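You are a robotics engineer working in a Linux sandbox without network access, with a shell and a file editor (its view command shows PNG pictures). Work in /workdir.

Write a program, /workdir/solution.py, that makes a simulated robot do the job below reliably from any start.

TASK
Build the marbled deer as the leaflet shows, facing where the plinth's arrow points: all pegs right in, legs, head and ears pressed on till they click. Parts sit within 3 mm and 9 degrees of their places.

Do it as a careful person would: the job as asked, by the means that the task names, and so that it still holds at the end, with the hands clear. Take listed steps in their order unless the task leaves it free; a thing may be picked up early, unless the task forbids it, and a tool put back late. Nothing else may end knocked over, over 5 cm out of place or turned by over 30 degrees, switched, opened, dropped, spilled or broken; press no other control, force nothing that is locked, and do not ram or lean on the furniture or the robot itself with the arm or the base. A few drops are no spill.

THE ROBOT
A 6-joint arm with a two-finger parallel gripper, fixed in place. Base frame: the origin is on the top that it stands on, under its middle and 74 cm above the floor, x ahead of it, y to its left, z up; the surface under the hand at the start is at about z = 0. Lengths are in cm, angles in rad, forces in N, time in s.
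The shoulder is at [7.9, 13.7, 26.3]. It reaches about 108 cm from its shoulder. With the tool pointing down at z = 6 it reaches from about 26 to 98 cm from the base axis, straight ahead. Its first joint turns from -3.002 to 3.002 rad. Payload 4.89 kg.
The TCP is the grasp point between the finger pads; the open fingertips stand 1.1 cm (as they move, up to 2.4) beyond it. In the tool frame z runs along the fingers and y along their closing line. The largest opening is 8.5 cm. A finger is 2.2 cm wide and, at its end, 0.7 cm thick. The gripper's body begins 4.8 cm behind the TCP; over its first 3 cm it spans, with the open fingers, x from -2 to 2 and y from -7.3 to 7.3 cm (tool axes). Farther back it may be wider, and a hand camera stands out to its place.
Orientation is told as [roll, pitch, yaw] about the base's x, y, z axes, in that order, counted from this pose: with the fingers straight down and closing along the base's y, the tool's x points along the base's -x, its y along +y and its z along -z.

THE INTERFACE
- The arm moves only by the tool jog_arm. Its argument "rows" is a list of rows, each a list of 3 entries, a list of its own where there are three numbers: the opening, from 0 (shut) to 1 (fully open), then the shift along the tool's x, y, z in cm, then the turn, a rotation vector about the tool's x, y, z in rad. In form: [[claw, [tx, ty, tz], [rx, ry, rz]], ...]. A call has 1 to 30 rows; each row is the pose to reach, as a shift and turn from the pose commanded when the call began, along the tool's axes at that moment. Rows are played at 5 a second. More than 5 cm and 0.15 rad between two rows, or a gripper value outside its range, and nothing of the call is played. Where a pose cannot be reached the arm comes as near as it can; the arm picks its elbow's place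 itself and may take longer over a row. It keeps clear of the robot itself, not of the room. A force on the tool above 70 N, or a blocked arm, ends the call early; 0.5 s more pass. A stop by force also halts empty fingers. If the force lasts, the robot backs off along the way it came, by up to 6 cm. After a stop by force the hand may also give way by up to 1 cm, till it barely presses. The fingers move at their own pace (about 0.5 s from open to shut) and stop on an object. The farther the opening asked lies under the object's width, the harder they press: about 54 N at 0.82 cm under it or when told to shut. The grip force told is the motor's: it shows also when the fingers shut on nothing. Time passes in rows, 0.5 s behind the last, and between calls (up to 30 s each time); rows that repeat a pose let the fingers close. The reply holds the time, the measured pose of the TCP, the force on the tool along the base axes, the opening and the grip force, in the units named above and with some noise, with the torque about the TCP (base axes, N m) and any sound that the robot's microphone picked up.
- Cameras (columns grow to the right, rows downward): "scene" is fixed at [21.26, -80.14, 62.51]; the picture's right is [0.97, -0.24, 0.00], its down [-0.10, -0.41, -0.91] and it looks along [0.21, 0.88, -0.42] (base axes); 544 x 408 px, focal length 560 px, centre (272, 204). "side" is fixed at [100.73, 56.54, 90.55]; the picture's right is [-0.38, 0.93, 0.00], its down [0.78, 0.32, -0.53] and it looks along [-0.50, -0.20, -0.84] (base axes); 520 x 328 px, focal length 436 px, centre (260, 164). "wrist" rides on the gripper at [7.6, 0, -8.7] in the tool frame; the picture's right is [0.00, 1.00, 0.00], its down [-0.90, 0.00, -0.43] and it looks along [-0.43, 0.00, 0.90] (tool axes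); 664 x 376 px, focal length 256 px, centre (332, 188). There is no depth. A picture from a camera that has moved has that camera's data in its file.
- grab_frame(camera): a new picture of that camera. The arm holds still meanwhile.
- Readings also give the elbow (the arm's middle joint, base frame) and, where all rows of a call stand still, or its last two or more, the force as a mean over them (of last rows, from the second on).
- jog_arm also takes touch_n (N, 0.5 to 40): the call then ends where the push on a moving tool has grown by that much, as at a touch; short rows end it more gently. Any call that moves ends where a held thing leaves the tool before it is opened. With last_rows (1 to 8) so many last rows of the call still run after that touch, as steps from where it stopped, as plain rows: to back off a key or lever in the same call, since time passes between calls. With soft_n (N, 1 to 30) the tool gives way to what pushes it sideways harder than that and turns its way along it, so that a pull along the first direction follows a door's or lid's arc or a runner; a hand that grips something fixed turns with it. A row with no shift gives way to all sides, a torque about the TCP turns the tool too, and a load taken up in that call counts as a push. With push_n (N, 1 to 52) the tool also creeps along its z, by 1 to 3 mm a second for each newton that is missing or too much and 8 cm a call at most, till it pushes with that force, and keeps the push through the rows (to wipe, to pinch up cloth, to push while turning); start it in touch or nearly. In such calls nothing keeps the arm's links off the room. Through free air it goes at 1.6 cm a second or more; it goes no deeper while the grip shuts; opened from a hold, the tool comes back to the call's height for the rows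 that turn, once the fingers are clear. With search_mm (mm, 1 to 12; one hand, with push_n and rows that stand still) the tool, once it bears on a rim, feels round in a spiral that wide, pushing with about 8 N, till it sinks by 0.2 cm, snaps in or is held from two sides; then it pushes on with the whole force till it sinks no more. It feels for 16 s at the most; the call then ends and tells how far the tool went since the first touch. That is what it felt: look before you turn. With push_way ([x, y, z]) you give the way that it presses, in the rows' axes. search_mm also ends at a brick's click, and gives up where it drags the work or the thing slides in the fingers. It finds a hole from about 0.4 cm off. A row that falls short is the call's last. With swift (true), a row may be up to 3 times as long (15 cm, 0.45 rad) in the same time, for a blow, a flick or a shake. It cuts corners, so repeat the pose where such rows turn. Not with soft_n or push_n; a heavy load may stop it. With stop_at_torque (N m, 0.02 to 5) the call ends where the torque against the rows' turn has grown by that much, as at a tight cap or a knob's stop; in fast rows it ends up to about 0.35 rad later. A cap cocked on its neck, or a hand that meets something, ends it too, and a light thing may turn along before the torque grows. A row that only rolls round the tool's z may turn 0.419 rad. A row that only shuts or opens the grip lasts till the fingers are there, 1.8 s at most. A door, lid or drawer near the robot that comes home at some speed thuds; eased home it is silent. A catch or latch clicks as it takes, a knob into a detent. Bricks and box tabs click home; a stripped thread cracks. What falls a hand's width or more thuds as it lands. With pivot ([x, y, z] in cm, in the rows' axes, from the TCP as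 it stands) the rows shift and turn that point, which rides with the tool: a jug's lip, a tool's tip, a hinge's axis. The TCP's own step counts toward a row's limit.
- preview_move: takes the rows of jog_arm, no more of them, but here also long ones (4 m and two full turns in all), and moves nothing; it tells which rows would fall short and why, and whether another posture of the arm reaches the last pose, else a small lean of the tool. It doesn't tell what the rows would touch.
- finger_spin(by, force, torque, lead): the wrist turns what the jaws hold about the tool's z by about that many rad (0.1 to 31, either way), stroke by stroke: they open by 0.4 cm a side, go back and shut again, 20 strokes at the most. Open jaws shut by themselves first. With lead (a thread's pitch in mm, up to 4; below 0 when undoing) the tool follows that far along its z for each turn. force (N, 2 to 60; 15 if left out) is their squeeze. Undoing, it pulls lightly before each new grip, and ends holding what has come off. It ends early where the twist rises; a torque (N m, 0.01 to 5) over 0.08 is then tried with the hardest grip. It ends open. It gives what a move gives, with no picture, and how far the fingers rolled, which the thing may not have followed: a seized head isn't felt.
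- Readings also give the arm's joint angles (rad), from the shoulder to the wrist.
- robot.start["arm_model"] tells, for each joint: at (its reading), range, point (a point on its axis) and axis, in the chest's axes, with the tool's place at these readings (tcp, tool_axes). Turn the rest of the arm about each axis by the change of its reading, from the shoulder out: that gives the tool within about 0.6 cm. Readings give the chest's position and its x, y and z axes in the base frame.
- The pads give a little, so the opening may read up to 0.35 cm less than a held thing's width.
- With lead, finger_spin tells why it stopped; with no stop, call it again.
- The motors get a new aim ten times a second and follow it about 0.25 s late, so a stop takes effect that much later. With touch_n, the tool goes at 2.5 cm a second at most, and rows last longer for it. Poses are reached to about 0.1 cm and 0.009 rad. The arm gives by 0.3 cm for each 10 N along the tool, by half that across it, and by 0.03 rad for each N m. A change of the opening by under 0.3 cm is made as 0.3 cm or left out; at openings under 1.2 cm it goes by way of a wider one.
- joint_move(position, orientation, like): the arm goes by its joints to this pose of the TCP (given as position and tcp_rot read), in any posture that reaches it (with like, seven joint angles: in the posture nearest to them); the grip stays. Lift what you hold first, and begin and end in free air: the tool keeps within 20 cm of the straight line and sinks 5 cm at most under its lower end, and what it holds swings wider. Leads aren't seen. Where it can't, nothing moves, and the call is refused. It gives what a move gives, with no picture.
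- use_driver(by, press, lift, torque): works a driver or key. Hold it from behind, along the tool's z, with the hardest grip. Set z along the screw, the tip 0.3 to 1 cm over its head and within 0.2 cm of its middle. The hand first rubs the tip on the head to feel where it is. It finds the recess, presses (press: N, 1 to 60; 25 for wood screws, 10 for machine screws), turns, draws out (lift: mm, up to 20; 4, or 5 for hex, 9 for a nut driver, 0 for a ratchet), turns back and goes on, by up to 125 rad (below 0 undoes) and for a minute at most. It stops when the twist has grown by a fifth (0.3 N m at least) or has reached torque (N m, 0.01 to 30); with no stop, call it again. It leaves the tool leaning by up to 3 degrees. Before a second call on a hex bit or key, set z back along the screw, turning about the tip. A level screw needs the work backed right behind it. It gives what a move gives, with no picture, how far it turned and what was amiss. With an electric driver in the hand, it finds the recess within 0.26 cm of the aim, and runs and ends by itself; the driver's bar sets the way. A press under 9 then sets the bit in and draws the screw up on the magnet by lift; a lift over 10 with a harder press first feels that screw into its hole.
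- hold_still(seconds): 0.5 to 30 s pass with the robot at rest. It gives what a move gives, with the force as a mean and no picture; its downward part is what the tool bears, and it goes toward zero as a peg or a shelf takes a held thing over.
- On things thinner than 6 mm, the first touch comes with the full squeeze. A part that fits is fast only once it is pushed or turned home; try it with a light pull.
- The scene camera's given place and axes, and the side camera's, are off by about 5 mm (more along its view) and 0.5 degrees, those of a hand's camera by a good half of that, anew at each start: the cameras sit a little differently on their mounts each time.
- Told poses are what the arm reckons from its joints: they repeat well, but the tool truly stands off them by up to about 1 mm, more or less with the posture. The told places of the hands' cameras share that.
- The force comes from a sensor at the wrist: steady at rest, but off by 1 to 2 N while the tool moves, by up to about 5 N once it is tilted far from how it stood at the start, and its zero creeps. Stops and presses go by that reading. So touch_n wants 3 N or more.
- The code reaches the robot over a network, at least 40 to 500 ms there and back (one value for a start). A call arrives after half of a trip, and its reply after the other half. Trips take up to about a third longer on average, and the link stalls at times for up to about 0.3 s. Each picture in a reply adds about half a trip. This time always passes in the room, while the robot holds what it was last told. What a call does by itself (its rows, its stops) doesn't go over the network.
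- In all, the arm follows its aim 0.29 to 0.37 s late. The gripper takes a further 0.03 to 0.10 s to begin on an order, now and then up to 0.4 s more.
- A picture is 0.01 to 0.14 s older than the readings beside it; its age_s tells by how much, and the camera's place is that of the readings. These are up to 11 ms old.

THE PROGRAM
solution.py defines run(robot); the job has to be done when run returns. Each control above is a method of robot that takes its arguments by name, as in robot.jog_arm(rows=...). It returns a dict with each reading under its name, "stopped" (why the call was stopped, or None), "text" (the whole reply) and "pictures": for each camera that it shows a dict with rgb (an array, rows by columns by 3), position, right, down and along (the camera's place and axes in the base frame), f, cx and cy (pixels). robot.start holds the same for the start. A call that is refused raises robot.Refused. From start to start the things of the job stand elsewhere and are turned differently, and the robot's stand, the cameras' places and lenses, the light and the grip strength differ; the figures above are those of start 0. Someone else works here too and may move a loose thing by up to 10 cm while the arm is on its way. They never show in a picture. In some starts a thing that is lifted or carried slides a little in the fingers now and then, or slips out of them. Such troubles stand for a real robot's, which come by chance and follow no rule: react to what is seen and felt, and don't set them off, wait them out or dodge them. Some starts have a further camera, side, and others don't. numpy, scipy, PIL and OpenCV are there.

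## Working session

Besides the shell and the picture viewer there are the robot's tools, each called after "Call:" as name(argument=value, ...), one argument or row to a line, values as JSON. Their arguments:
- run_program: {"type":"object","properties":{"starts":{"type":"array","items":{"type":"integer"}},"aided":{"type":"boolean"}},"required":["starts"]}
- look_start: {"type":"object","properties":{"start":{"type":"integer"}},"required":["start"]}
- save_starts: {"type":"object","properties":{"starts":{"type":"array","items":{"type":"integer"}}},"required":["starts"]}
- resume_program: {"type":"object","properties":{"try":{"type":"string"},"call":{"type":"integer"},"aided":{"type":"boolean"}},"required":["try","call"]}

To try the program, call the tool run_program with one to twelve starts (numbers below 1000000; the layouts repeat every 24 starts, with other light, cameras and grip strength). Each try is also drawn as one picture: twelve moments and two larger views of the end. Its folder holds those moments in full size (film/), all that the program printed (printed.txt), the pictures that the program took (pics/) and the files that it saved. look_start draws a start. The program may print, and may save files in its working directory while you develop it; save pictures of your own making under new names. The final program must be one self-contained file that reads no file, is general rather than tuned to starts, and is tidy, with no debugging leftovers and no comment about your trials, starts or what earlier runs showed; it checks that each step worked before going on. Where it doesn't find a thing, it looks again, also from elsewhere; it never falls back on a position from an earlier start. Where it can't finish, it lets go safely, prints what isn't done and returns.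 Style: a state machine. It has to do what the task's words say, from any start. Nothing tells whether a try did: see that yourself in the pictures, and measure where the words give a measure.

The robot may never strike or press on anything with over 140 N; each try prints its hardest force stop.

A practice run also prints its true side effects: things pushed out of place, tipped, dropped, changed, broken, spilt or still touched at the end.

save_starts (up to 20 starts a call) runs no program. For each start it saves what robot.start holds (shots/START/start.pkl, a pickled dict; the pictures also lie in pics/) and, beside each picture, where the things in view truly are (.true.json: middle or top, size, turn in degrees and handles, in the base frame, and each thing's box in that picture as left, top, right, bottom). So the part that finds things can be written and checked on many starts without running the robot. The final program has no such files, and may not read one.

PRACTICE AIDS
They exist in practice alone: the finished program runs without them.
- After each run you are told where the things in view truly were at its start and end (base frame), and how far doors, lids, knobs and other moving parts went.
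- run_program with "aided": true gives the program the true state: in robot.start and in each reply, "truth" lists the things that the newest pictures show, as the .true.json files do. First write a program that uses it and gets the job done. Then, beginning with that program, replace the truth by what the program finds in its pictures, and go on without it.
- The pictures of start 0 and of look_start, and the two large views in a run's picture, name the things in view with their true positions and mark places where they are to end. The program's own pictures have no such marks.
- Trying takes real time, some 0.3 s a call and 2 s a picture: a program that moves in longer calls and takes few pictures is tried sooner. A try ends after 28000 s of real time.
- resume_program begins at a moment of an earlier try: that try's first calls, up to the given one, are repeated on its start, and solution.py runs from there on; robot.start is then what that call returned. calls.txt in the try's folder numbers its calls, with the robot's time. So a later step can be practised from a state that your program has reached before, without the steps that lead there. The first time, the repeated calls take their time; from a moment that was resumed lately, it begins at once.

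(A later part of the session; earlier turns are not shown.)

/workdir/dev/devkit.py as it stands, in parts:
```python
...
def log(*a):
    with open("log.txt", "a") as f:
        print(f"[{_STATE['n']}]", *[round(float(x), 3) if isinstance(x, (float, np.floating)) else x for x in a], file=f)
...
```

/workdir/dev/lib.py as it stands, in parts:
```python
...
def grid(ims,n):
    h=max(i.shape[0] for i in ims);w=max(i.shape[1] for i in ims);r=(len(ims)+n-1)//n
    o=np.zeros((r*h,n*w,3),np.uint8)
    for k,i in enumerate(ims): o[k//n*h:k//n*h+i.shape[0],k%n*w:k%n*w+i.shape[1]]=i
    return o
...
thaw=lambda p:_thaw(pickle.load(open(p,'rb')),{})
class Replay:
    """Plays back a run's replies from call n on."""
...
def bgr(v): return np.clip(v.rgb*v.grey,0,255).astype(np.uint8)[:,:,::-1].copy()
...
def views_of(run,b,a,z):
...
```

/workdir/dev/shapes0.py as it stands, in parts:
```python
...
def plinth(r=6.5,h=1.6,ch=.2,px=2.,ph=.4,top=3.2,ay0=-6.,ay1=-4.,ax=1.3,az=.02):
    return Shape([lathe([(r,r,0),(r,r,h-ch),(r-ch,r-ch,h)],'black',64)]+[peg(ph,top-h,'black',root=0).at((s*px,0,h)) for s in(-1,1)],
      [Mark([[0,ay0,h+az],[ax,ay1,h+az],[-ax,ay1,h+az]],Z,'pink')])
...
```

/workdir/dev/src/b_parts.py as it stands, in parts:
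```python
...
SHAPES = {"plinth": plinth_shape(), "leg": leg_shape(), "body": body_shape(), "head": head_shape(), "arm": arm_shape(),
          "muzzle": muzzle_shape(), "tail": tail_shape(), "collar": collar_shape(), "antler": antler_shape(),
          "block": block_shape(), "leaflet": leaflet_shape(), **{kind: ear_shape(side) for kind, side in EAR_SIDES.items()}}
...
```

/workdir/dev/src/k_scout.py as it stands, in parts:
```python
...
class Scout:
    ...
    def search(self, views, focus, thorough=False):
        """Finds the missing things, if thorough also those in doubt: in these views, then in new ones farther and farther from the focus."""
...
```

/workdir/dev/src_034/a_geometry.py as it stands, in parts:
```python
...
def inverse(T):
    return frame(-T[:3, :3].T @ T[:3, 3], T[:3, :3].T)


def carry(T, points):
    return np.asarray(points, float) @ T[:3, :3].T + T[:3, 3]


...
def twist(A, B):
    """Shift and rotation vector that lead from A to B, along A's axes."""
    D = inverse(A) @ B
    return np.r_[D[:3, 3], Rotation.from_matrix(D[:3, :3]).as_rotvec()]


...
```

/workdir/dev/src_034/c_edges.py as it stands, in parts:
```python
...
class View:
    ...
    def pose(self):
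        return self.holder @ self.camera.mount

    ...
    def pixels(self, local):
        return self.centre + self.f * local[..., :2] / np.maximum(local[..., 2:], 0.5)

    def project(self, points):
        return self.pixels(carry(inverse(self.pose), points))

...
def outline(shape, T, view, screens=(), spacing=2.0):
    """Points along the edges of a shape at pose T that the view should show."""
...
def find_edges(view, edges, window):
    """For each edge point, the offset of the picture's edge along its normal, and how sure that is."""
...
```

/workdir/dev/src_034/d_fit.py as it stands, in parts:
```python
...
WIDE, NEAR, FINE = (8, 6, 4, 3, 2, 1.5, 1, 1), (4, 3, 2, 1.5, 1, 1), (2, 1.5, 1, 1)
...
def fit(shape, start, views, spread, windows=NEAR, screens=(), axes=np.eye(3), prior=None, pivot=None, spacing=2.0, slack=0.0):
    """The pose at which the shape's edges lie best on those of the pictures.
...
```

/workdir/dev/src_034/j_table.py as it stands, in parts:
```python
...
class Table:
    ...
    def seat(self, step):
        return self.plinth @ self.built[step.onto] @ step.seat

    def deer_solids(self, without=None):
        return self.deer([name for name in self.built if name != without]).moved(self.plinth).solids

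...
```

View /tmp/pic.png

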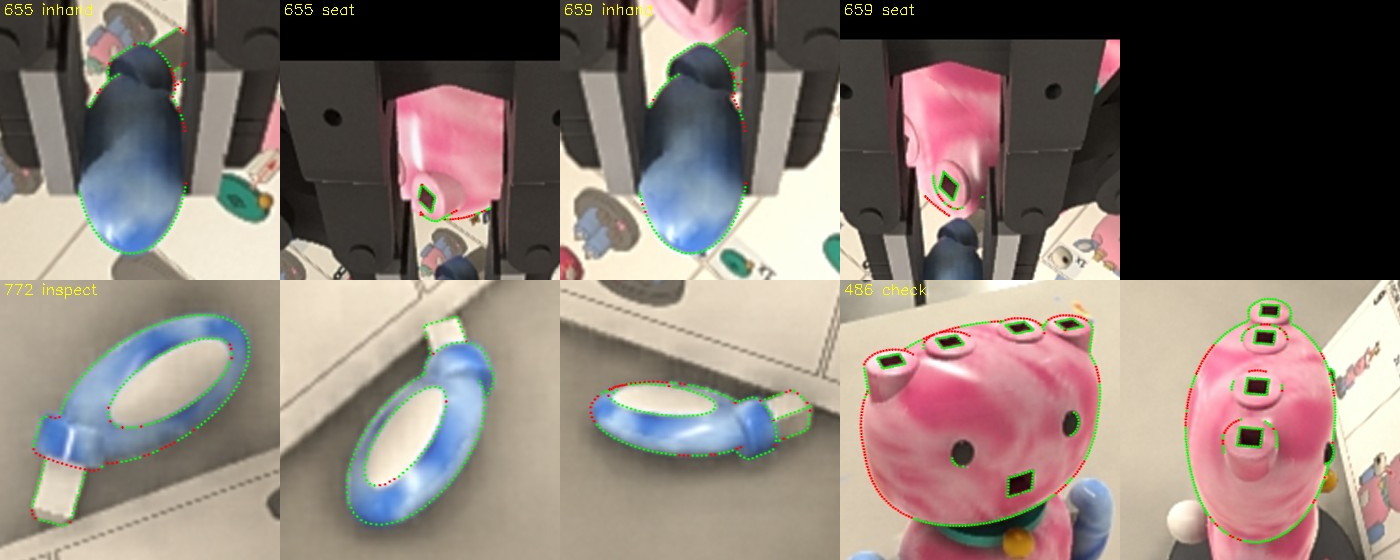

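```bash
cd /workdir; for d in runs/035_* runs/033_start15*; do echo "${d: -3} $(grep ' pads ' $d/log.txt | head -1 | cut -d' ' -f3-| tr -s ' ') | $(grep ' camera ' $d/log.txt | tail -1 | cut -d' ' -f3- | tr -s ' ' | cut -c1-70) | head $(grep 'CHECK head' $d/log.txt | head -1 | cut -d' ' -f4) body $(grep 'CHECK body' $d/log.txt | head -1 | cut -d' ' -f4) probes $(grep -c ' probe ' $d/log.txt)"; done; cat dev/src/d_fit.py; sed -n 1,75p dev/src/c_edges.py
```

```text
155 0.829 [-0.038 0.177 -0.634 -0.003 0.001 -0.001] | [-0.063 0.147 -0.517 -0.006 0. -0.002] plinth 0.932 [48.932 36.306 -0. | head 0.902 body 0.952 probes 0
156 0.889 [-0.195 -0.061 -0.282 -0.002 -0.003 0.004] | [-0.234 -0.124 -0.177 -0.005 -0.003 0.002] plinth 0.949 [40.58 38.849  | head 0.875 body 0.986 probes 1
158 0.839 [ 0.125 0.253 -0.199 -0.001 0.002 0.001] | [ 0.163 0.22 -0.282 -0.003 0.003 0.002] plinth 0.876 [ 56.972 -18.371  | head 0.807 body 0.894 probes 8
159 0.771 [ 0.018 0.416 -0.269 -0.003 -0.001 0.001] | [ 0.001 0.374 -0.203 -0.006 -0.004 0.001] plinth 0.906 [17.715 55.884  | head 0.909 body 0.979 probes 4
161 0.712 [ 0.387 -0.094 -0.232 0. 0.003 0.003] | [ 0.331 -0.099 -0.173 0.004 0.005 0.003] plinth 0.941 [ 38.147 -46.356 | head 0.907 body 0.97 probes 0
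162 0.812 [-0.011 -0.287 -0.281 0.001 -0.001 0.001] | [ 0.049 -0.307 -0.163 0. -0.005 0.001] plinth 0.925 [47.106 35.203 0.  | head 0.86 body 0.084 probes 0
163 0.644 [ 0.023 0.349 -0.481 -0.001 -0.001 0.001] | [ 0.054 0.317 -0.463 0.002 -0.003 0.003] plinth 0.891 [60.342 -2.83 -0 | head 0.893 body 0.94 probes 0
165 0.742 [-0.196 0.103 -0.434 -0. 0.002 -0.001] | [-0.151 0.092 -0.368 -0. 0.004 -0.001] plinth 0.909 [13.538 61.749 -0. | head 0.689 body 0.765 probes 2
166 0.791 [-0.197 0.281 0.459 -0.001 -0.002 0. ] | [-0.17 0.272 0.537 -0.001 -0.006 0.001] plinth 0.909 [ 52.749 -12.014  | head 0.859 body 0.966 probes 1
170 0.84 [ 0.157 0.182 -0.117 -0.002 0.001 0.002] | [ 0.171 0.122 -0.032 -0.003 0. 0. ] plinth 0.924 [ 5.545 55.011 0.006] | head 0.917 body 0.122 probes 1
150 0.828 [-0.258 0.43 0.083 -0.003 -0.001 -0.002] | [-0.246 0.334 0.148 -0.006 -0. -0. ] plinth 0.919 [42.999 33.514 0.003 | head 0.873 body 0.931 probes 24
151 0.796 [ 0.159 0.186 -0.045 0.001 0.002 -0.002] | [ 0.125 0.193 0.043 0.002 0.001 -0.003] plinth 0.923 [14.119 60.739 0. | head 0.892 body 0.918 probes 0
152 0.817 [ 0.177 0.107 -0.361 -0.001 -0.001 -0.001] | [ 0.173 0.102 -0.367 -0.003 -0.002 -0.001] plinth 0.893 [49.865 34.928 | head 0.879 body 0.965 probes 1
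154 0.848 [ 0.041 -0.149 0.511 0.001 0.001 0.002] | [ 0.079 -0.199 0.568 -0.002 0.001 0.002] plinth 0.902 [17.827 56.086 - | head 0.902 body 0.931 probes 2
Fit = namedtuple("Fit", "pose score spread seen")
WIDE, NEAR, FINE = (8, 6, 4, 3, 2, 1.5, 1, 1), (4, 3, 2, 1.5, 1, 1), (2, 1.5, 1, 1)
EDGE_NOISE, VIEW_NOISE = 1.0, 0.015
MOUNT_ERROR = np.array([0.2, 0.2, 0.3, 0.004, 0.004, 0.004])


def weights(offsets, sure, window):
    return sure / (1 + (offsets / (0.3 + 0.4 * window)) ** 2) ** 2 / EDGE_NOISE ** 2


def drop_unknowns(H, g, spreads):
    """Takes the last unknowns, which have these spreads about zero, out of normal equations."""
    n = len(g) - len(spreads)
    gain = H[:n, n:] @ np.linalg.inv(H[n:, n:] + np.diag(1 / np.square(spreads)))
    return H[:n, :n] - gain @ H[n:, :n], g[:n] - gain @ g[n:]


def fit(shape, start, views, spread, windows=NEAR, screens=(), axes=np.eye(3), prior=None, pivot=None, spacing=2.0, slack=0.0):
    """The pose at which the shape's edges lie best on those of the pictures.

    spread tells how far it may be from prior: three shifts of the pivot and three turns, along axes.
    The score is the share of the edges that the pictures bear out; slack is how far the shape itself may be off.
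    """
    prior = start if prior is None else prior
    pivot = shape.middle if pivot is None else pivot
    T, hold = start, 1 / np.square(spread)
    for window in windows:
        centre = carry(T, pivot)
        H, g, hits, seen = np.zeros((7, 7)), np.zeros(7), 0.0, 0.0
        for view in views:
            edges = outline(shape, T, view, screens, spacing * (1.5 if window > 2 else 1))
            if len(edges.points) < 4:
                continue
            world, pose = carry(T, edges.points), view.pose
            local = carry(inverse(pose), world)
            loose = np.maximum(slack * view.f / local[:, 2], 1)
            offsets, sure = find_edges(view, edges, max(window, loose.mean()))
            slope = pixel_gradient(view, local, edges.normals) @ pose[:3, :3].T
            swell = np.where(edges.crease, 0.0, 1.0)
            J = np.c_[slope @ axes, np.cross(world - centre, slope) @ axes, swell, slope]
            w = weights(offsets / loose, sure, window) / loose ** 2
            dH, dg = drop_unknowns(J.T @ (J * w[:, None]), J.T @ (w * offsets), [VIEW_NOISE if len(views) > 1 else 1e-4] * 3)
            H, g = H + dH, g + dg
            hits += (ramp(sure, 0.1, 0.4) * ramp(np.abs(offsets) / loose, 1.5, 0.7))[~edges.crease].sum()
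            seen += swell.sum()
        H, g = drop_unknowns(H, g, [0.15])
        back = np.r_[(carry(prior, pivot) - centre) @ axes, Rotation.from_matrix(prior[:3, :3] @ T[:3, :3].T).as_rotvec() @ axes]
        H = H + np.diag(hold)
        change = np.linalg.solve(H, g + hold * back)
        R = turn(axes @ change[3:])
        T = frame(centre + axes @ change[:3] - R @ centre, R) @ T
    return Fit(T, hits / max(seen, 1), np.sqrt(np.diag(np.linalg.inv(H))), seen)


def calibrate(camera, targets, windows):
    """Finds the camera's true place on the hand. targets: [shape, pose, views, spread of the pose]."""
    for window in windows:
        H = np.diag(1 / np.square(MOUNT_ERROR))
        g, back = H @ twist(camera.mount, camera.told), []
        for shape, T, views, spread in targets:
            A, b = np.zeros((12, 12)), np.zeros(12)
            for view in views:
                edges = outline(shape, T, view)
                offsets, sure = find_edges(view, edges, window)
                C = inverse(view.pose) @ T
                local = carry(C, edges.points)
                slope = pixel_gradient(view, local, edges.normals)
                own = slope @ C[:3, :3]
                J = np.c_[-slope, -np.cross(local, slope), own, np.cross(edges.points, own), slope]
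                w = weights(offsets, sure, window)
                dA, db = drop_unknowns(J.T @ (J * w[:, None]), J.T @ (w * offsets), [VIEW_NOISE] * 3)
                A, b = A + dA, b + db
            dH, dg = drop_unknowns(A, b, spread)
            H, g = H + dH, g + dg
            back.append((A[6:, 6:] + np.diag(1 / np.square(spread)), A[6:, :6], b[6:]))
        change = np.linalg.solve(H, g)
        camera.mount = camera.mount @ frame(change[:3], change[3:])
        for target, (own, mixed, b) in zip(targets, back):
            step = np.linalg.solve(own, b - mixed @ change)
            target[1] = target[1] @ frame(step[:3], step[3:])
# ---------------------------------------------------------------- pictures and edge fitting

def ramp(v, low, high):
    return np.clip((v - low) / (high - low), 0, 1)


def likeness(rgb, colour):
    """How much balanced pixels (the table is 1, 1, 1) look like a colour, from 0 to 1."""
    r, g, b = np.moveaxis(np.log(np.maximum(rgb, 0) + 0.06), -1, 0)
    light = rgb.mean(-1)
    if colour == "blue":
        return ramp(b - r, 0.12, 0.3) * ramp(g - r, -0.03, 0.06) * ramp(b - g, 0.0, 0.08)
    if colour == "pink":
        return ramp(r - g, 0.12, 0.28) * ramp(b - g, -0.1, 0.0) * ramp(r - b, 0.0, 0.08)
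    if colour == "teal":
        return ramp(g - r, 0.25, 0.5) * ramp(g - b, -0.15, -0.03)
    if colour == "gold":
        return ramp(g - b, 0.45, 0.8) * ramp(r - g, 0.05, 0.18)
    if colour == "wood":
        return ramp(r - b, 0.2, 0.35) * ramp(g - b, 0.1, 0.2) * ramp(r - g, 0.03, 0.1) * ramp(g - b, 0.9, 0.6)
    tint = np.maximum(np.abs(r - g), np.abs(b - g))
    if colour == "white":
        return ramp(tint, 0.3, 0.15) * ramp(light, 0.3, 0.6)
    if colour == "black":
        return ramp(light, 0.85, 0.5) * ramp(tint, 0.55, 0.35)
    return ramp(rgb[..., 1], 0.9, 0.5)


class Camera:
    """A camera's place on its holder, as told and as found."""

    def __init__(self, mount):
        self.told = self.mount = mount


class View:
    """A picture with the pose of what holds the camera, and the solids that stand in its way."""

    def __init__(self, picture, holder, camera, screens=()):
        rgb = picture["rgb"].astype(np.float32)
        some = rgb[::4, ::4].reshape(-1, 3)
        plain = (np.ptp(some, axis=1) < 0.35 * some.max(1)) & (some.mean(1) > 60)
        self.grey = np.median(some[plain], 0) if plain.sum() > 200 else np.full(3, 128, np.float32)
        self.rgb = rgb / self.grey
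        self.f, self.centre = picture["f"], np.array([picture["cx"], picture["cy"]]) - 0.5
        self.size = np.array(rgb.shape[1::-1])
        self.holder, self.camera, self.screens = holder, camera, list(screens)

    @property
    def pose(self):
        return self.holder @ self.camera.mount

    def behind(self, screens):
        other = copy.copy(self)
        other.screens = self.screens + list(screens)
        return other

    def moved(self, T):
        """The same picture, with the camera and its screens moved."""
        other = copy.copy(self)
        other.holder, other.screens = T @ self.holder, [solid.moved(T) for solid in self.screens]
        return other

    def pixels(self, local):
        return self.centre + self.f * local[..., :2] / np.maximum(local[..., 2:], 0.5)

    def project(self, points):
        return self.pixels(carry(inverse(self.pose), points))

    def rays(self, pixels):
        flat = (np.asarray(pixels, float) - self.centre) / self.f
        return np.concatenate([flat, np.ones_like(flat[..., :1])], -1) @ self.pose[:3, :3].T

    def on_level(self, pixels, z):
        eye, rays = self.pose[:3, 3], self.rays(pixels)
```

```bash
cd /workdir; grep "CHECK body\|CHECK head\|inspect head\|inspect body\|CHECK left leg\|CHECK collar" runs/035_start165/log.txt | head -8 | cut -c1-130; cat > /tmp/t5.py <<'E'
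exec(open('/workdir/dev/lib.py').read())
ims=[]
for run,a,z,k in (('035_start165',474,486,'0486'),):
    b=thaw(glob.glob(f'/workdir/runs/{run}/k{k}*.pkl')[0]); t=b.table; V=views_of(run,b,a,z)
    T=t.plinth@t.built['head']; sh=SHAPES['head']; sc=t.deer_solids('head')
    for v in V:
        r=fit(sh,T,[v],[.3,.3,.3,.03,.03,.03],NEAR+FINE,sc); e=outline(sh,T,v,sc,1.5); o,w=find_edges(v,e,3)
        print(v.n,v.f,'dist',np.linalg.norm(v.pose[:3,3]-carry(T,sh.middle)).round(1),'score',round(r.score,2),twist(T,r.pose),'offs',np.percentile(o[~e.crease],[10,30,50,70,90]),'w',np.percentile(w[~e.crease],[10,30,50]))
        P=v.project(carry(T,sh.points)); c=(P.min(0)+P.max(0))/2; h=np.ptp(P,axis=0).max()/2+8; k=450/(2*h)
        M=np.array([[-k,0,225+k*c[0]],[0,-k,225+k*c[1]]]); im=cv2.warpAffine(bgr(v),M,(450,450),flags=cv2.INTER_CUBIC)
        for p in (e.pixels@M[:,:2].T+M[:,2])[::3]: cv2.circle(im,tuple((p*8).round().astype(int)),6,(0,0,0),-1,cv2.LINE_AA,3)
        ims.append(im)
cv2.imwrite('/tmp/pic.png',grid(ims[-3:],3))
E
OMP_NUM_THREADS=1 python3 /tmp/t5.py; sed -n 75,190p dev/src/c_edges.py
```

```text
[164] CHECK left leg 0.932 279.0 [-0.007  0.001 -0.035  0.003 -0.003 -0.004] deer 0.93
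[210] inspect body 0.668 [ 0.   -0.    1.   -0.03] [('body', 0.61, 1.0)]
[213] inspect body 0.672 [ 0.   -0.    1.   -0.05] [('body', 0.59, 1.0)]
[218] inspect body 0.717 [ 0.   -0.    1.   -0.05] [('body', 0.61, 1.0)]
[224] inspect body 0.706 [ 0.   -0.    1.   -0.05] [('body', 0.61, 1.0)]
[257] CHECK body 0.765 414.0 [ 0.017  0.013 -0.02   0.001 -0.001 -0.001] deer 0.953
[419] CHECK collar 0.969 250.0 [-0.013  0.003 -0.046  0.005 -0.003 -0.008] deer 0.85
[425] inspect head 0.84 [ 0.   -0.    1.   -0.01] [('head', 0.82, 1.0)]
477 255.5 dist 14.2 score 0.75 [-0.08   0.003 -0.016 -0.001 -0.004  0.002] offs [-1.914 -0.991 -0.307  0.082  1.223] w [0.162 0.463 0.798]
480 255.5 dist 19.0 score 0.6 [-0.081  0.011 -0.042 -0.003 -0.002  0.003] offs [-3.108 -1.278 -0.322  0.033  0.473] w [0.128 0.673 0.929]
483 255.5 dist 19.1 score 0.78 [-0.026  0.022 -0.062 -0.006 -0.002  0.004] offs [-2.853 -1.061 -0.383  0.162  0.72 ] w [0.457 0.89  0.962]
486 255.5 dist 19.1 score 0.87 [-0.056 -0.012 -0.046  0.    -0.004  0.006] offs [-1.661 -0.885 -0.455  0.319  1.293] w [0.372 0.512 0.788]
        eye, rays = self.pose[:3, 3], self.rays(pixels)
        return eye + rays * (z - eye[2]) / np.minimum(rays[..., 2:], -0.02)

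    def inside(self, pixels, border=3):
        return ((pixels >= border) & (pixels <= self.size - 1 - border)).all(-1)

    def shows(self, points, screens=(), grow=0.0):
        """Which of the points lie in the picture with nothing before them."""
        eye, flat = self.pose[:3, 3], np.reshape(points, (-1, 3))
        shown = self.inside(self.project(flat)) & ((flat - eye) @ self.pose[:3, 2] > 1)
        shown[shown] = first_hit(self.screens + list(screens), eye, flat[shown] - eye, grow) > 1
        return shown.reshape(np.shape(points)[:-1])

    def sample(self, pixels, image=None):
        where, image = np.asarray(pixels, np.float32), self.rgb if image is None else image
        got = cv2.remap(image, where.reshape(len(where), -1, 2), None, cv2.INTER_CUBIC, borderMode=cv2.BORDER_REPLICATE)
        return got.reshape(where.shape[:-1] + image.shape[2:])


Edges = namedtuple("Edges", "points pixels normals colours crease source")


def outline(shape, T, view, screens=(), spacing=2.0):
    """Points along the edges of a shape at pose T that the view should show."""
    to_camera = inverse(view.pose) @ T
    eye = inverse(to_camera)[:3, 3]
    pieces = []
    for i, solid in enumerate(shape.solids):
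        local = carry(to_camera, solid.points)
        if local[:, 2].min() < 1.0:
            continue
        order = cv2.convexHull(view.pixels(local).astype(np.float32), returnPoints=False).ravel()
        loop = solid.points[order]
        pieces.append((loop, np.roll(loop, -1, 0), solid.colour, i, False, 0, order))
        if len(solid.lines):
            sight = unit(eye - solid.lines[:, 0])[:, None]
            shown = np.flatnonzero(((solid.lines[:, 2:] * sight).sum(-1) > 0.15).all(1))
            if len(shown):
                pieces.append((solid.lines[shown, 0], solid.lines[shown, 1], solid.colour, i, True, 1, shown))
    for i, mark in enumerate(shape.marks):
        if unit(eye - mark.points.mean(0)) @ mark.normal > 0.3:
            order = np.arange(len(mark.points))
            if cv2.contourArea(view.pixels(carry(to_camera, mark.points)).astype(np.float32), True) < 0:
                order = order[::-1]
            loop = mark.points[order]
            pieces.append((loop, np.roll(loop, -1, 0), mark.colour, -1 - i, False, 2, order))
    found = []
    for start, end, colour, owner, crease, kind, order in pieces:
        step = view.pixels(carry(to_camera, end)) - view.pixels(carry(to_camera, start))
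        length = np.linalg.norm(step, axis=1) + 1e-9
        total = np.cumsum(length)
        at = np.arange(spacing / 2, total[-1], max(spacing, total[-1] / 250))
        k = np.searchsorted(total, at)
        share = 1 - (total[k] - at) / length[k]
        n = len(at)
        found.append((start[k] + (end[k] - start[k]) * share[:, None], step[k, ::-1] * [1, -1] / length[k, None],
                      np.full(n, colour, "U6"), np.full(n, owner), np.full(n, crease),
                      np.c_[np.full(n, kind), np.full(n, owner), order[k], np.roll(order, -1)[k], share]))
    if not found:
        return Edges(np.zeros((0, 3)), np.zeros((0, 2)), np.zeros((0, 2)), np.zeros(0, "U6"), np.zeros(0, bool), np.zeros((0, 5)))
    points, normals, colours, owners, crease, source = (np.concatenate(c) for c in zip(*found))
    pixels = view.pixels(carry(to_camera, points))
    keep = view.inside(pixels)
    rays = points - eye
    reach = np.linalg.norm(rays, axis=1)
    for i, solid in enumerate(shape.solids):
        depth = (1 - solid.entry(eye, rays)) * reach
        keep &= (owners == i) | (depth < np.where(owners < 0, 0.6, 0.0))
    world = carry(T, points)
    eye = view.pose[:3, 3]
    keep &= first_hit(list(screens) + view.screens, eye, world - eye, 0.12) > 1 - 0.15 / reach
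    return Edges(points[keep], pixels[keep], normals[keep], colours[keep], crease[keep], source[keep])


CONTRAST = np.array([[0.3, 0.59, 0.11], [0.7, -0.7, 0.0], [-0.3, -0.3, 0.6]], np.float32).T


def find_edges(view, edges, window):
    """For each edge point, the offset of the picture's edge along its normal, and how sure that is."""
    n = len(edges.pixels)
    if not n:
        return np.zeros(0), np.zeros(0)
    steps = np.arange(-2 * round(2 * window) - 6, 2 * round(2 * window) + 7) / 2
    along = edges.normals[:, ::-1] * [1, -1]
    line = edges.pixels[:, None] + steps[:, None] * edges.normals[:, None]
    rgb = sum(view.sample(line + side * along[:, None]) for side in (-0.8, 0, 0.8)) / 3
    change = (rgb[:, 4:-2] + rgb[:, 5:-1] / 2 - rgb[:, 2:-4] - rgb[:, 1:-5] / 2) @ CONTRAST / 2
    inner, outer = rgb[:, :-6], rgb[:, 6:]
    slope = np.linalg.norm(change, axis=-1)
    strength = slope / (0.25 + (inner + outer).mean(-1) / 2)
    fits = np.ones_like(strength)
    for colour in set(edges.colours):
        rows = (edges.colours == colour) & ~edges.crease
        fits[rows] = 0.15 + 0.85 * likeness(inner[rows], colour)
        if colour == "gold":
            fits[rows] = np.maximum(fits[rows], 0.7 * likeness(inner[rows], "black"))
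        if colour == "hole":
            fits[rows] *= change[rows, :, 0] > 0
        elif colour != "white":
            fits[rows] *= 1 - 0.5 * likeness(outer[rows], colour)
    offsets = steps[3:-3]
    peak = np.zeros_like(strength, bool)
    peak[:, 1:-1] = (slope[:, 1:-1] >= slope[:, :-2]) & (slope[:, 1:-1] > slope[:, 2:])
    sure = peak * fits * strength ** 2 / (strength ** 2 + 0.035 ** 2)
    best = (sure * (0.1 + np.minimum(strength, 0.2)) * np.exp(-0.5 * (offsets / window) ** 2)).argmax(1)
    best = np.clip(best, 1, len(offsets) - 2)
    row = np.arange(n)
    before, here, after = (slope[row, best + k] for k in (-1, 0, 1))
    fine = np.clip((after - before) / np.maximum(2 * here - before - after, 1e-6) / 4, -0.25, 0.25)
    return offsets[best] + fine, sure[row, best] * np.where(edges.crease, 0.4, 1.0)


def pixel_gradient(view, local, normals):
    """How a point's pixel moves along the normal as the point moves along the camera's axes."""
    flat = (normals * local[:, :2]).sum(1, keepdims=True) / local[:, 2:]
    return np.c_[normals, -flat] * view.f / local[:, 2:]
```

View /tmp/pic.png

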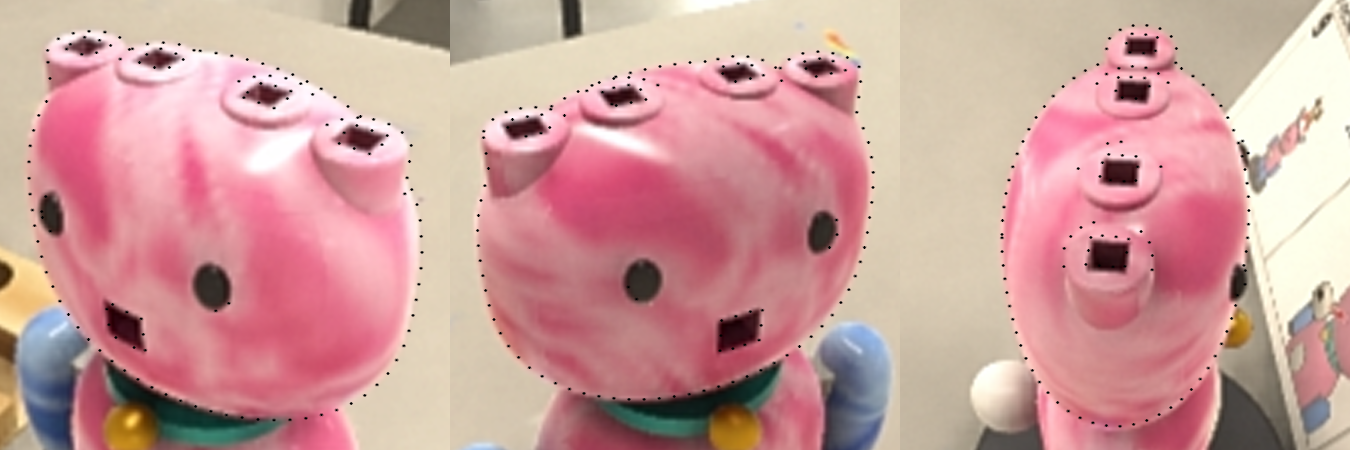

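```bash
cd /workdir; cat > /tmp/t6.py <<'E'
exec(open('/workdir/dev/lib.py').read())
b=thaw('/workdir/runs/035_start165/k0573_left_ear.pkl'); b.hand.robot=Replay('036_start165',573); b.step=None
s=b.choose; quiet=log; log=lambda *a:None
while s!=b.insert: s=s()
pickle.dump((b.held.pose,b.seat,b.gripped,b.grasp.centre),open('/tmp/h.pkl','wb'))
V=views_of('036_start165',b,647,659); ims=[]
print(b.held.pose, 'peg end',carry(b.held.pose,-1.14*Z))
for v in V:
    T=v.holder@b.held.pose; c=v.project(carry(T,0.2*Z)); k=9
    M=np.array([[-k,0,175+k*c[0]],[0,-k,250+k*c[1]]]); im=cv2.warpAffine(bgr(v),M,(350,500),flags=cv2.INTER_CUBIC)
    for sh,P,col in ((SHAPES['left ear'],T,(0,255,0)),(SHAPES['head'],b.seat@inverse(b.step.seat),(255,255,0))):
        e=outline(sh,P,v,[],1.5)
        for p in (e.pixels@M[:,:2].T+M[:,2]): cv2.circle(im,tuple((p*8).round().astype(int)),7,col,-1,cv2.LINE_AA,3)
    ims.append(im)
cv2.imwrite('/tmp/pic.png',grid(ims,4))
E
OMP_NUM_THREADS=1 python3 /tmp/t6.py;  awk -F'[][]' '$2>=660 && $2<=727' runs/036_start165/calls.log | grep touch_n | cut -c1-130
```

```text
[[ 0.705  0.011  0.709 -1.757]
 [-0.687 -0.234  0.687 -0.299]
 [ 0.174 -0.972 -0.158  2.044]
 [ 0.     0.     0.     1.   ]] peg end [-2.565 -1.083  2.223]
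[662] t=1786.3 jog_arm 22 {'touch_n': 4} p=[15.21, 57.77, 23.04] F=[-0.5, 2.0, -2.4] M=[-0.14, 0.46, 0.3] w=2.0 g=55.8 stopped in 
[665] t=1791.5 jog_arm 20 {'touch_n': 7} p=[15.22, 57.75, 23.03] F=[-0.6, 2.2, -2.5] M=[-0.14, 0.51, 0.29] w=2.0 g=56.0 stopped in
[670] t=1800.4 jog_arm 24 {'touch_n': 4} p=[15.38, 57.76, 23.0] F=[-0.7, 2.3, -2.2] M=[-0.14, 0.4, 0.34] w=2.0 g=55.7 stopped in r
[673] t=1805.5 jog_arm 19 {'touch_n': 7} p=[15.39, 57.74, 22.99] F=[-0.6, 2.3, -1.9] M=[-0.13, 0.42, 0.3] w=2.0 g=55.6 stopped in 
[676] t=1810.7 jog_arm 19 {'touch_n': 10} p=[15.38, 57.73, 22.99] F=[-0.6, 2.1, -2.2] M=[-0.13, 0.48, 0.28] w=2.0 g=56.1 stopped i
[679] t=1816.0 jog_arm 19 {'touch_n': 13} p=[15.37, 57.7, 22.99] F=[-0.7, 2.2, -1.8] M=[-0.13, 0.48, 0.28] w=2.0 g=55.4 stopped in
[686] t=1827.7 jog_arm 24 {'touch_n': 4} p=[15.37, 57.48, 22.99] F=[-0.9, 2.6, -2.3] M=[-0.13, 0.44, 0.37] w=2.0 g=55.5 stopped in
[689] t=1832.7 jog_arm 19 {'touch_n': 7} p=[15.38, 57.46, 22.98] F=[-0.9, 2.4, -2.2] M=[-0.13, 0.44, 0.32] w=2.0 g=55.6 stopped in
[692] t=1838.1 jog_arm 19 {'touch_n': 10} p=[15.35, 57.41, 22.97] F=[-1.0, 3.0, -1.8] M=[-0.14, 0.49, 0.38] w=2.0 g=55.8 stopped i
[695] t=1843.8 jog_arm 19 {'touch_n': 13} p=[15.33, 57.4, 22.96] F=[-0.5, 2.7, -2.2] M=[-0.12, 0.48, 0.33] w=2.0 g=55.4 stopped in
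[702] t=1855.8 jog_arm 24 {'touch_n': 4} p=[15.55, 57.64, 23.0] F=[-0.7, 2.1, -2.3] M=[-0.15, 0.43, 0.3] w=2.0 g=55.5 stopped in r
[705] t=1860.8 jog_arm 19 {'touch_n': 7} p=[15.56, 57.62, 22.99] F=[-0.8, 2.1, -2.1] M=[-0.14, 0.43, 0.29] w=1.96 g=56.0 stopped i
[708] t=1866.1 jog_arm 19 {'touch_n': 10} p=[15.55, 57.55, 22.94] F=[-0.9, 2.4, -2.0] M=[-0.14, 0.46, 0.3] w=1.96 g=55.7 stopped i
[711] t=1871.8 jog_arm 19 {'touch_n': 13} p=[15.56, 57.51, 22.9] F=[-0.6, 1.7, -0.7] M=[-0.14, 0.45, 0.35] w=1.96 g=55.7 stopped i
[717] t=1882.1 jog_arm 24 {'touch_n': 4} p=[15.49, 57.43, 22.92] F=[-0.8, 2.6, -2.5] M=[-0.14, 0.43, 0.35] w=1.96 g=55.7 stopped i
[720] t=1887.2 jog_arm 18 {'touch_n': 7} p=[15.49, 57.41, 22.91] F=[-1.1, 2.7, -2.2] M=[-0.15, 0.45, 0.35] w=1.96 g=55.7 stopped i
[723] t=1892.6 jog_arm 18 {'touch_n': 10} p=[15.52, 57.33, 22.83] F=[-0.9, 2.6, -3.0] M=[-0.14, 0.4, 0.36] w=1.92 g=56.1 stopped i
[726] t=1898.1 jog_arm 17 {'touch_n': 13} p=[15.53, 57.29, 22.55] F=[-0.3, 3.0, -2.3] M=[-0.14, 0.3, 0.41] w=1.32 g=0.1 stopped in
```

View /tmp/pic.png

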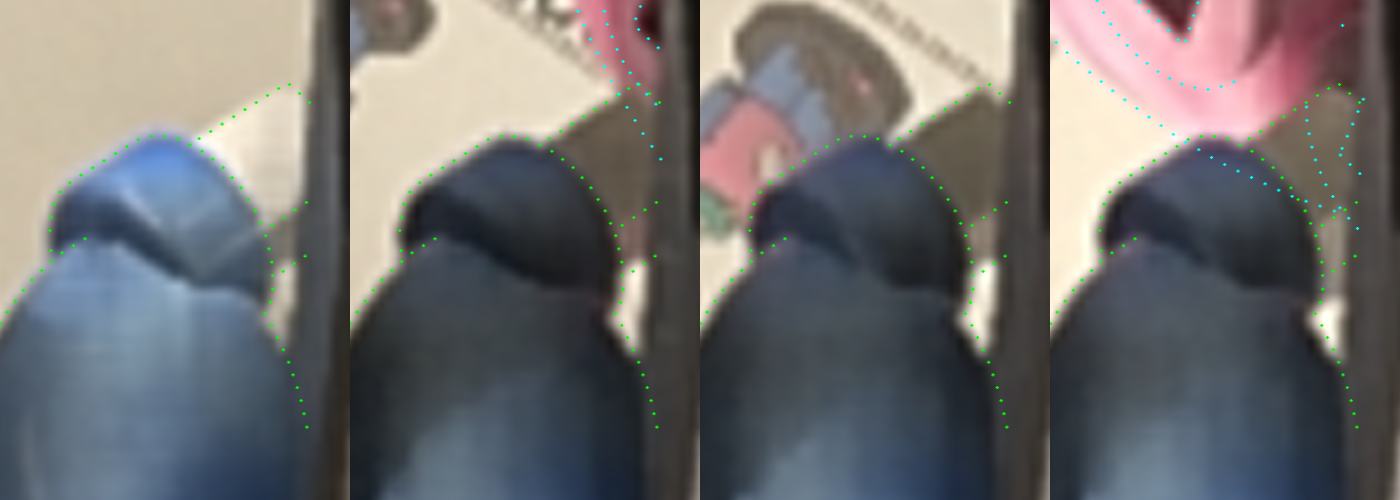

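```bash
cd /workdir; cat > /tmp/t7.py <<'E'
import glob,re,sys
from collections import Counter
C=Counter()
for d in sorted(glob.glob('/workdir/runs/0[23][0-9]_*')):
    if d.split('/')[-1]<'027': continue
    step=''; cur=None; out=[]; g=''
    for l in open(d+'/log.txt').read().split('\n')[:3000]:
        m=re.match(r'\[(\d+)\] (.*)',l)
        if not m: continue
        n,t=int(m[1]),m[2]
        if t.startswith('====='): step=t[6:].split('  ')[0]
        if sys.argv[1] not in step: continue
        if t.startswith('grasp'):
            q=re.match(r'grasp (\S+) width (\S+) line \[(.*?)\] along \[(.*?)\]',t); import numpy as np
            y,z=(np.array(q[k].split(),float) for k in (3,4)); x=np.cross(y,z); g=f"w{q[2][:3]} pegx{-x[2]:+.1f}"; cur=''
        if cur is None: continue
        if t.startswith('touch '): cur+=f' {t.split()[1]}:{float(t.split()[2]):.2f}'
        if t.startswith('probe'): v=re.search(r'\[(.*)\]',t)[1].split(); cur+=f' ({float(v[0]):.2f},{float(v[1]):.2f}{"r" if abs(float(v[5]))>.025 else ""})'
        if t.startswith('push '): cur+=' P'
        if t.startswith(('TROUBLE','CHECK')):
            if cur:
                key=g.split()[0][:2]+g.split()[1][:5]; C[key,'(' in cur]+=1
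                if '(' in cur or t[0]=='T': print(d[-12:-9].strip('/'),d[-3:],step[0],g,cur[:330],'X' if t[0]=='T' else '')
            cur=None
print(sorted(C.items()))
E
python3 /tmp/t7.py ear
```

```text
028 135 l w2.0 pegx-0.7  4:1.18 7:1.17 (-0.00,-0.16) 4:1.17 7:1.16 (-0.00,0.16) 4:0.14 P 
028 138 l w2.0 pegx-0.7  4:1.23 7:1.20 (0.00,0.16) 4:1.22 7:1.21 (0.16,0.16) 4:1.21 7:1.19 (0.00,-0.16) 4:0.15 P 
028 140 l w2.0 pegx-0.7  4:1.19 7:1.18 (-0.00,0.16) 4:1.22 7:1.20 (-0.00,-0.16) 4:0.14 P 
028 143 l w2.0 pegx-0.7  4:1.17 7:1.16 (0.00,0.16) 4:1.17 7:1.21 (-0.00,-0.16) 4:0.14 P 
029 136 l w2.0 pegx-0.6  4:1.16 7:1.14 (0.16,0.00) 4:1.14 7:1.14 (0.00,0.16) 4:1.14 7:1.12 (-0.16,-0.00) 4:1.14 7:1.14 (0.00,-0.16) 4:0.09 P P 
029 136 r w2.0 pegx-0.7  4:1.12 7:1.04 10:1.00 13:0.99 (-0.03,0.09r) 4:1.00 7:0.99 10:1.01 13:-0.08 P P 
031 136 l w2.0 pegx-0.6  4:1.23 7:1.20 (0.16,-0.00) 4:0.17 P P 
031 145 r w2.0 pegx-0.5  4:1.27 7:1.22 (-0.16,0.00) 4:0.16 P 
035 158 r w1.2 pegx-0.0  4:1.05 7:1.01 (0.16,0.00) 4:1.05 7:1.04 (0.00,-0.16) 4:1.04 7:1.03 (0.00,0.16) 4:1.00 7:0.99 10:0.99 13:0.98 (-0.16,-0.00) 4:0.96 7:0.96 10:0.96 13:0.96 (0.16,-0.16) 4:1.01 7:1.00 10:1.00 13:1.00 (0.16,0.16) 4:1.00 7:1.00 (-0.16,0.16) 4:0.99 7:0.99 10:0.98 13:0.98 (-0.16,-0.16) 4:-0.06 P P 
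035 165 l w2.0 pegx-0.8  4:1.27 7:1.26 (0.00,0.16) 4:1.26 7:1.22 (0.16,0.16) 4:1.21 7:1.20 X
035 170 l w2.0 pegx-0.5  4:1.33 7:1.33 (0.16,0.00) 4:0.28 P P 
036 165 l w2.0 pegx-0.7  4:1.30 7:1.29 (-0.00,0.16) 4:1.26 7:1.25 10:1.25 13:1.25 (0.16,0.16) 4:1.25 7:1.25 10:1.24 13:1.24 (-0.00,0.32) 4:1.25 7:1.25 10:1.21 13:1.16 (0.16,0.33r) 4:1.18 7:1.17 10:1.10 X
[(('w1pegx+', False), 1), (('w1pegx-', False), 3), (('w1pegx-', True), 1), (('w2pegx+', False), 45), (('w2pegx-', False), 20), (('w2pegx-', True), 11)]
```

```bash
cd /workdir; ls dev dev/src; wc -l dev/src/*; ls runs | tail -15
```

```text
dev:
base.py
brief.py
build.py
bundle.py
cases.py
collect.py
corners.py
devkit.py
drops.py
drops2.py
drops3.py
eargrips.py
ed.py
fitshape.py
inhand.py
lateral.py
lib.py
main_aided.py
main_collect.py
main_dev.py
main_survey.py
main_x.py
objs.pkl
old_builder.py
params.pkl
params1.pkl
pic.py
shapes0.py
shapes1.py
sheet.py
show.py
src
src_020
src_026
src_027
src_028
src_031
src_033
src_034
t.py
t2.py
t3.py
tri.py

dev/src:
a_geometry.py
b_parts.py
c_edges.py
d_fit.py
e_arm.py
f_hand.py
g_grasps.py
h_recognise.py
head.py
i_survey.py
j_table.py
k_scout.py
l_builder.py
   204 dev/src/a_geometry.py
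   143 dev/src/b_parts.py
   190 dev/src/c_edges.py
    80 dev/src/d_fit.py
   266 dev/src/e_arm.py
   141 dev/src/f_hand.py
   299 dev/src/g_grasps.py
   243 dev/src/h_recognise.py
    12 dev/src/head.py
   123 dev/src/i_survey.py
   148 dev/src/j_table.py
   311 dev/src/k_scout.py
   627 dev/src/l_builder.py
  2787 total
033_start152
033_start154
033_start170
034_start151
035_start155
035_start156
035_start158
035_start159
035_start161
035_start162
035_start163
035_start165
035_start166
035_start170
036_start165
```

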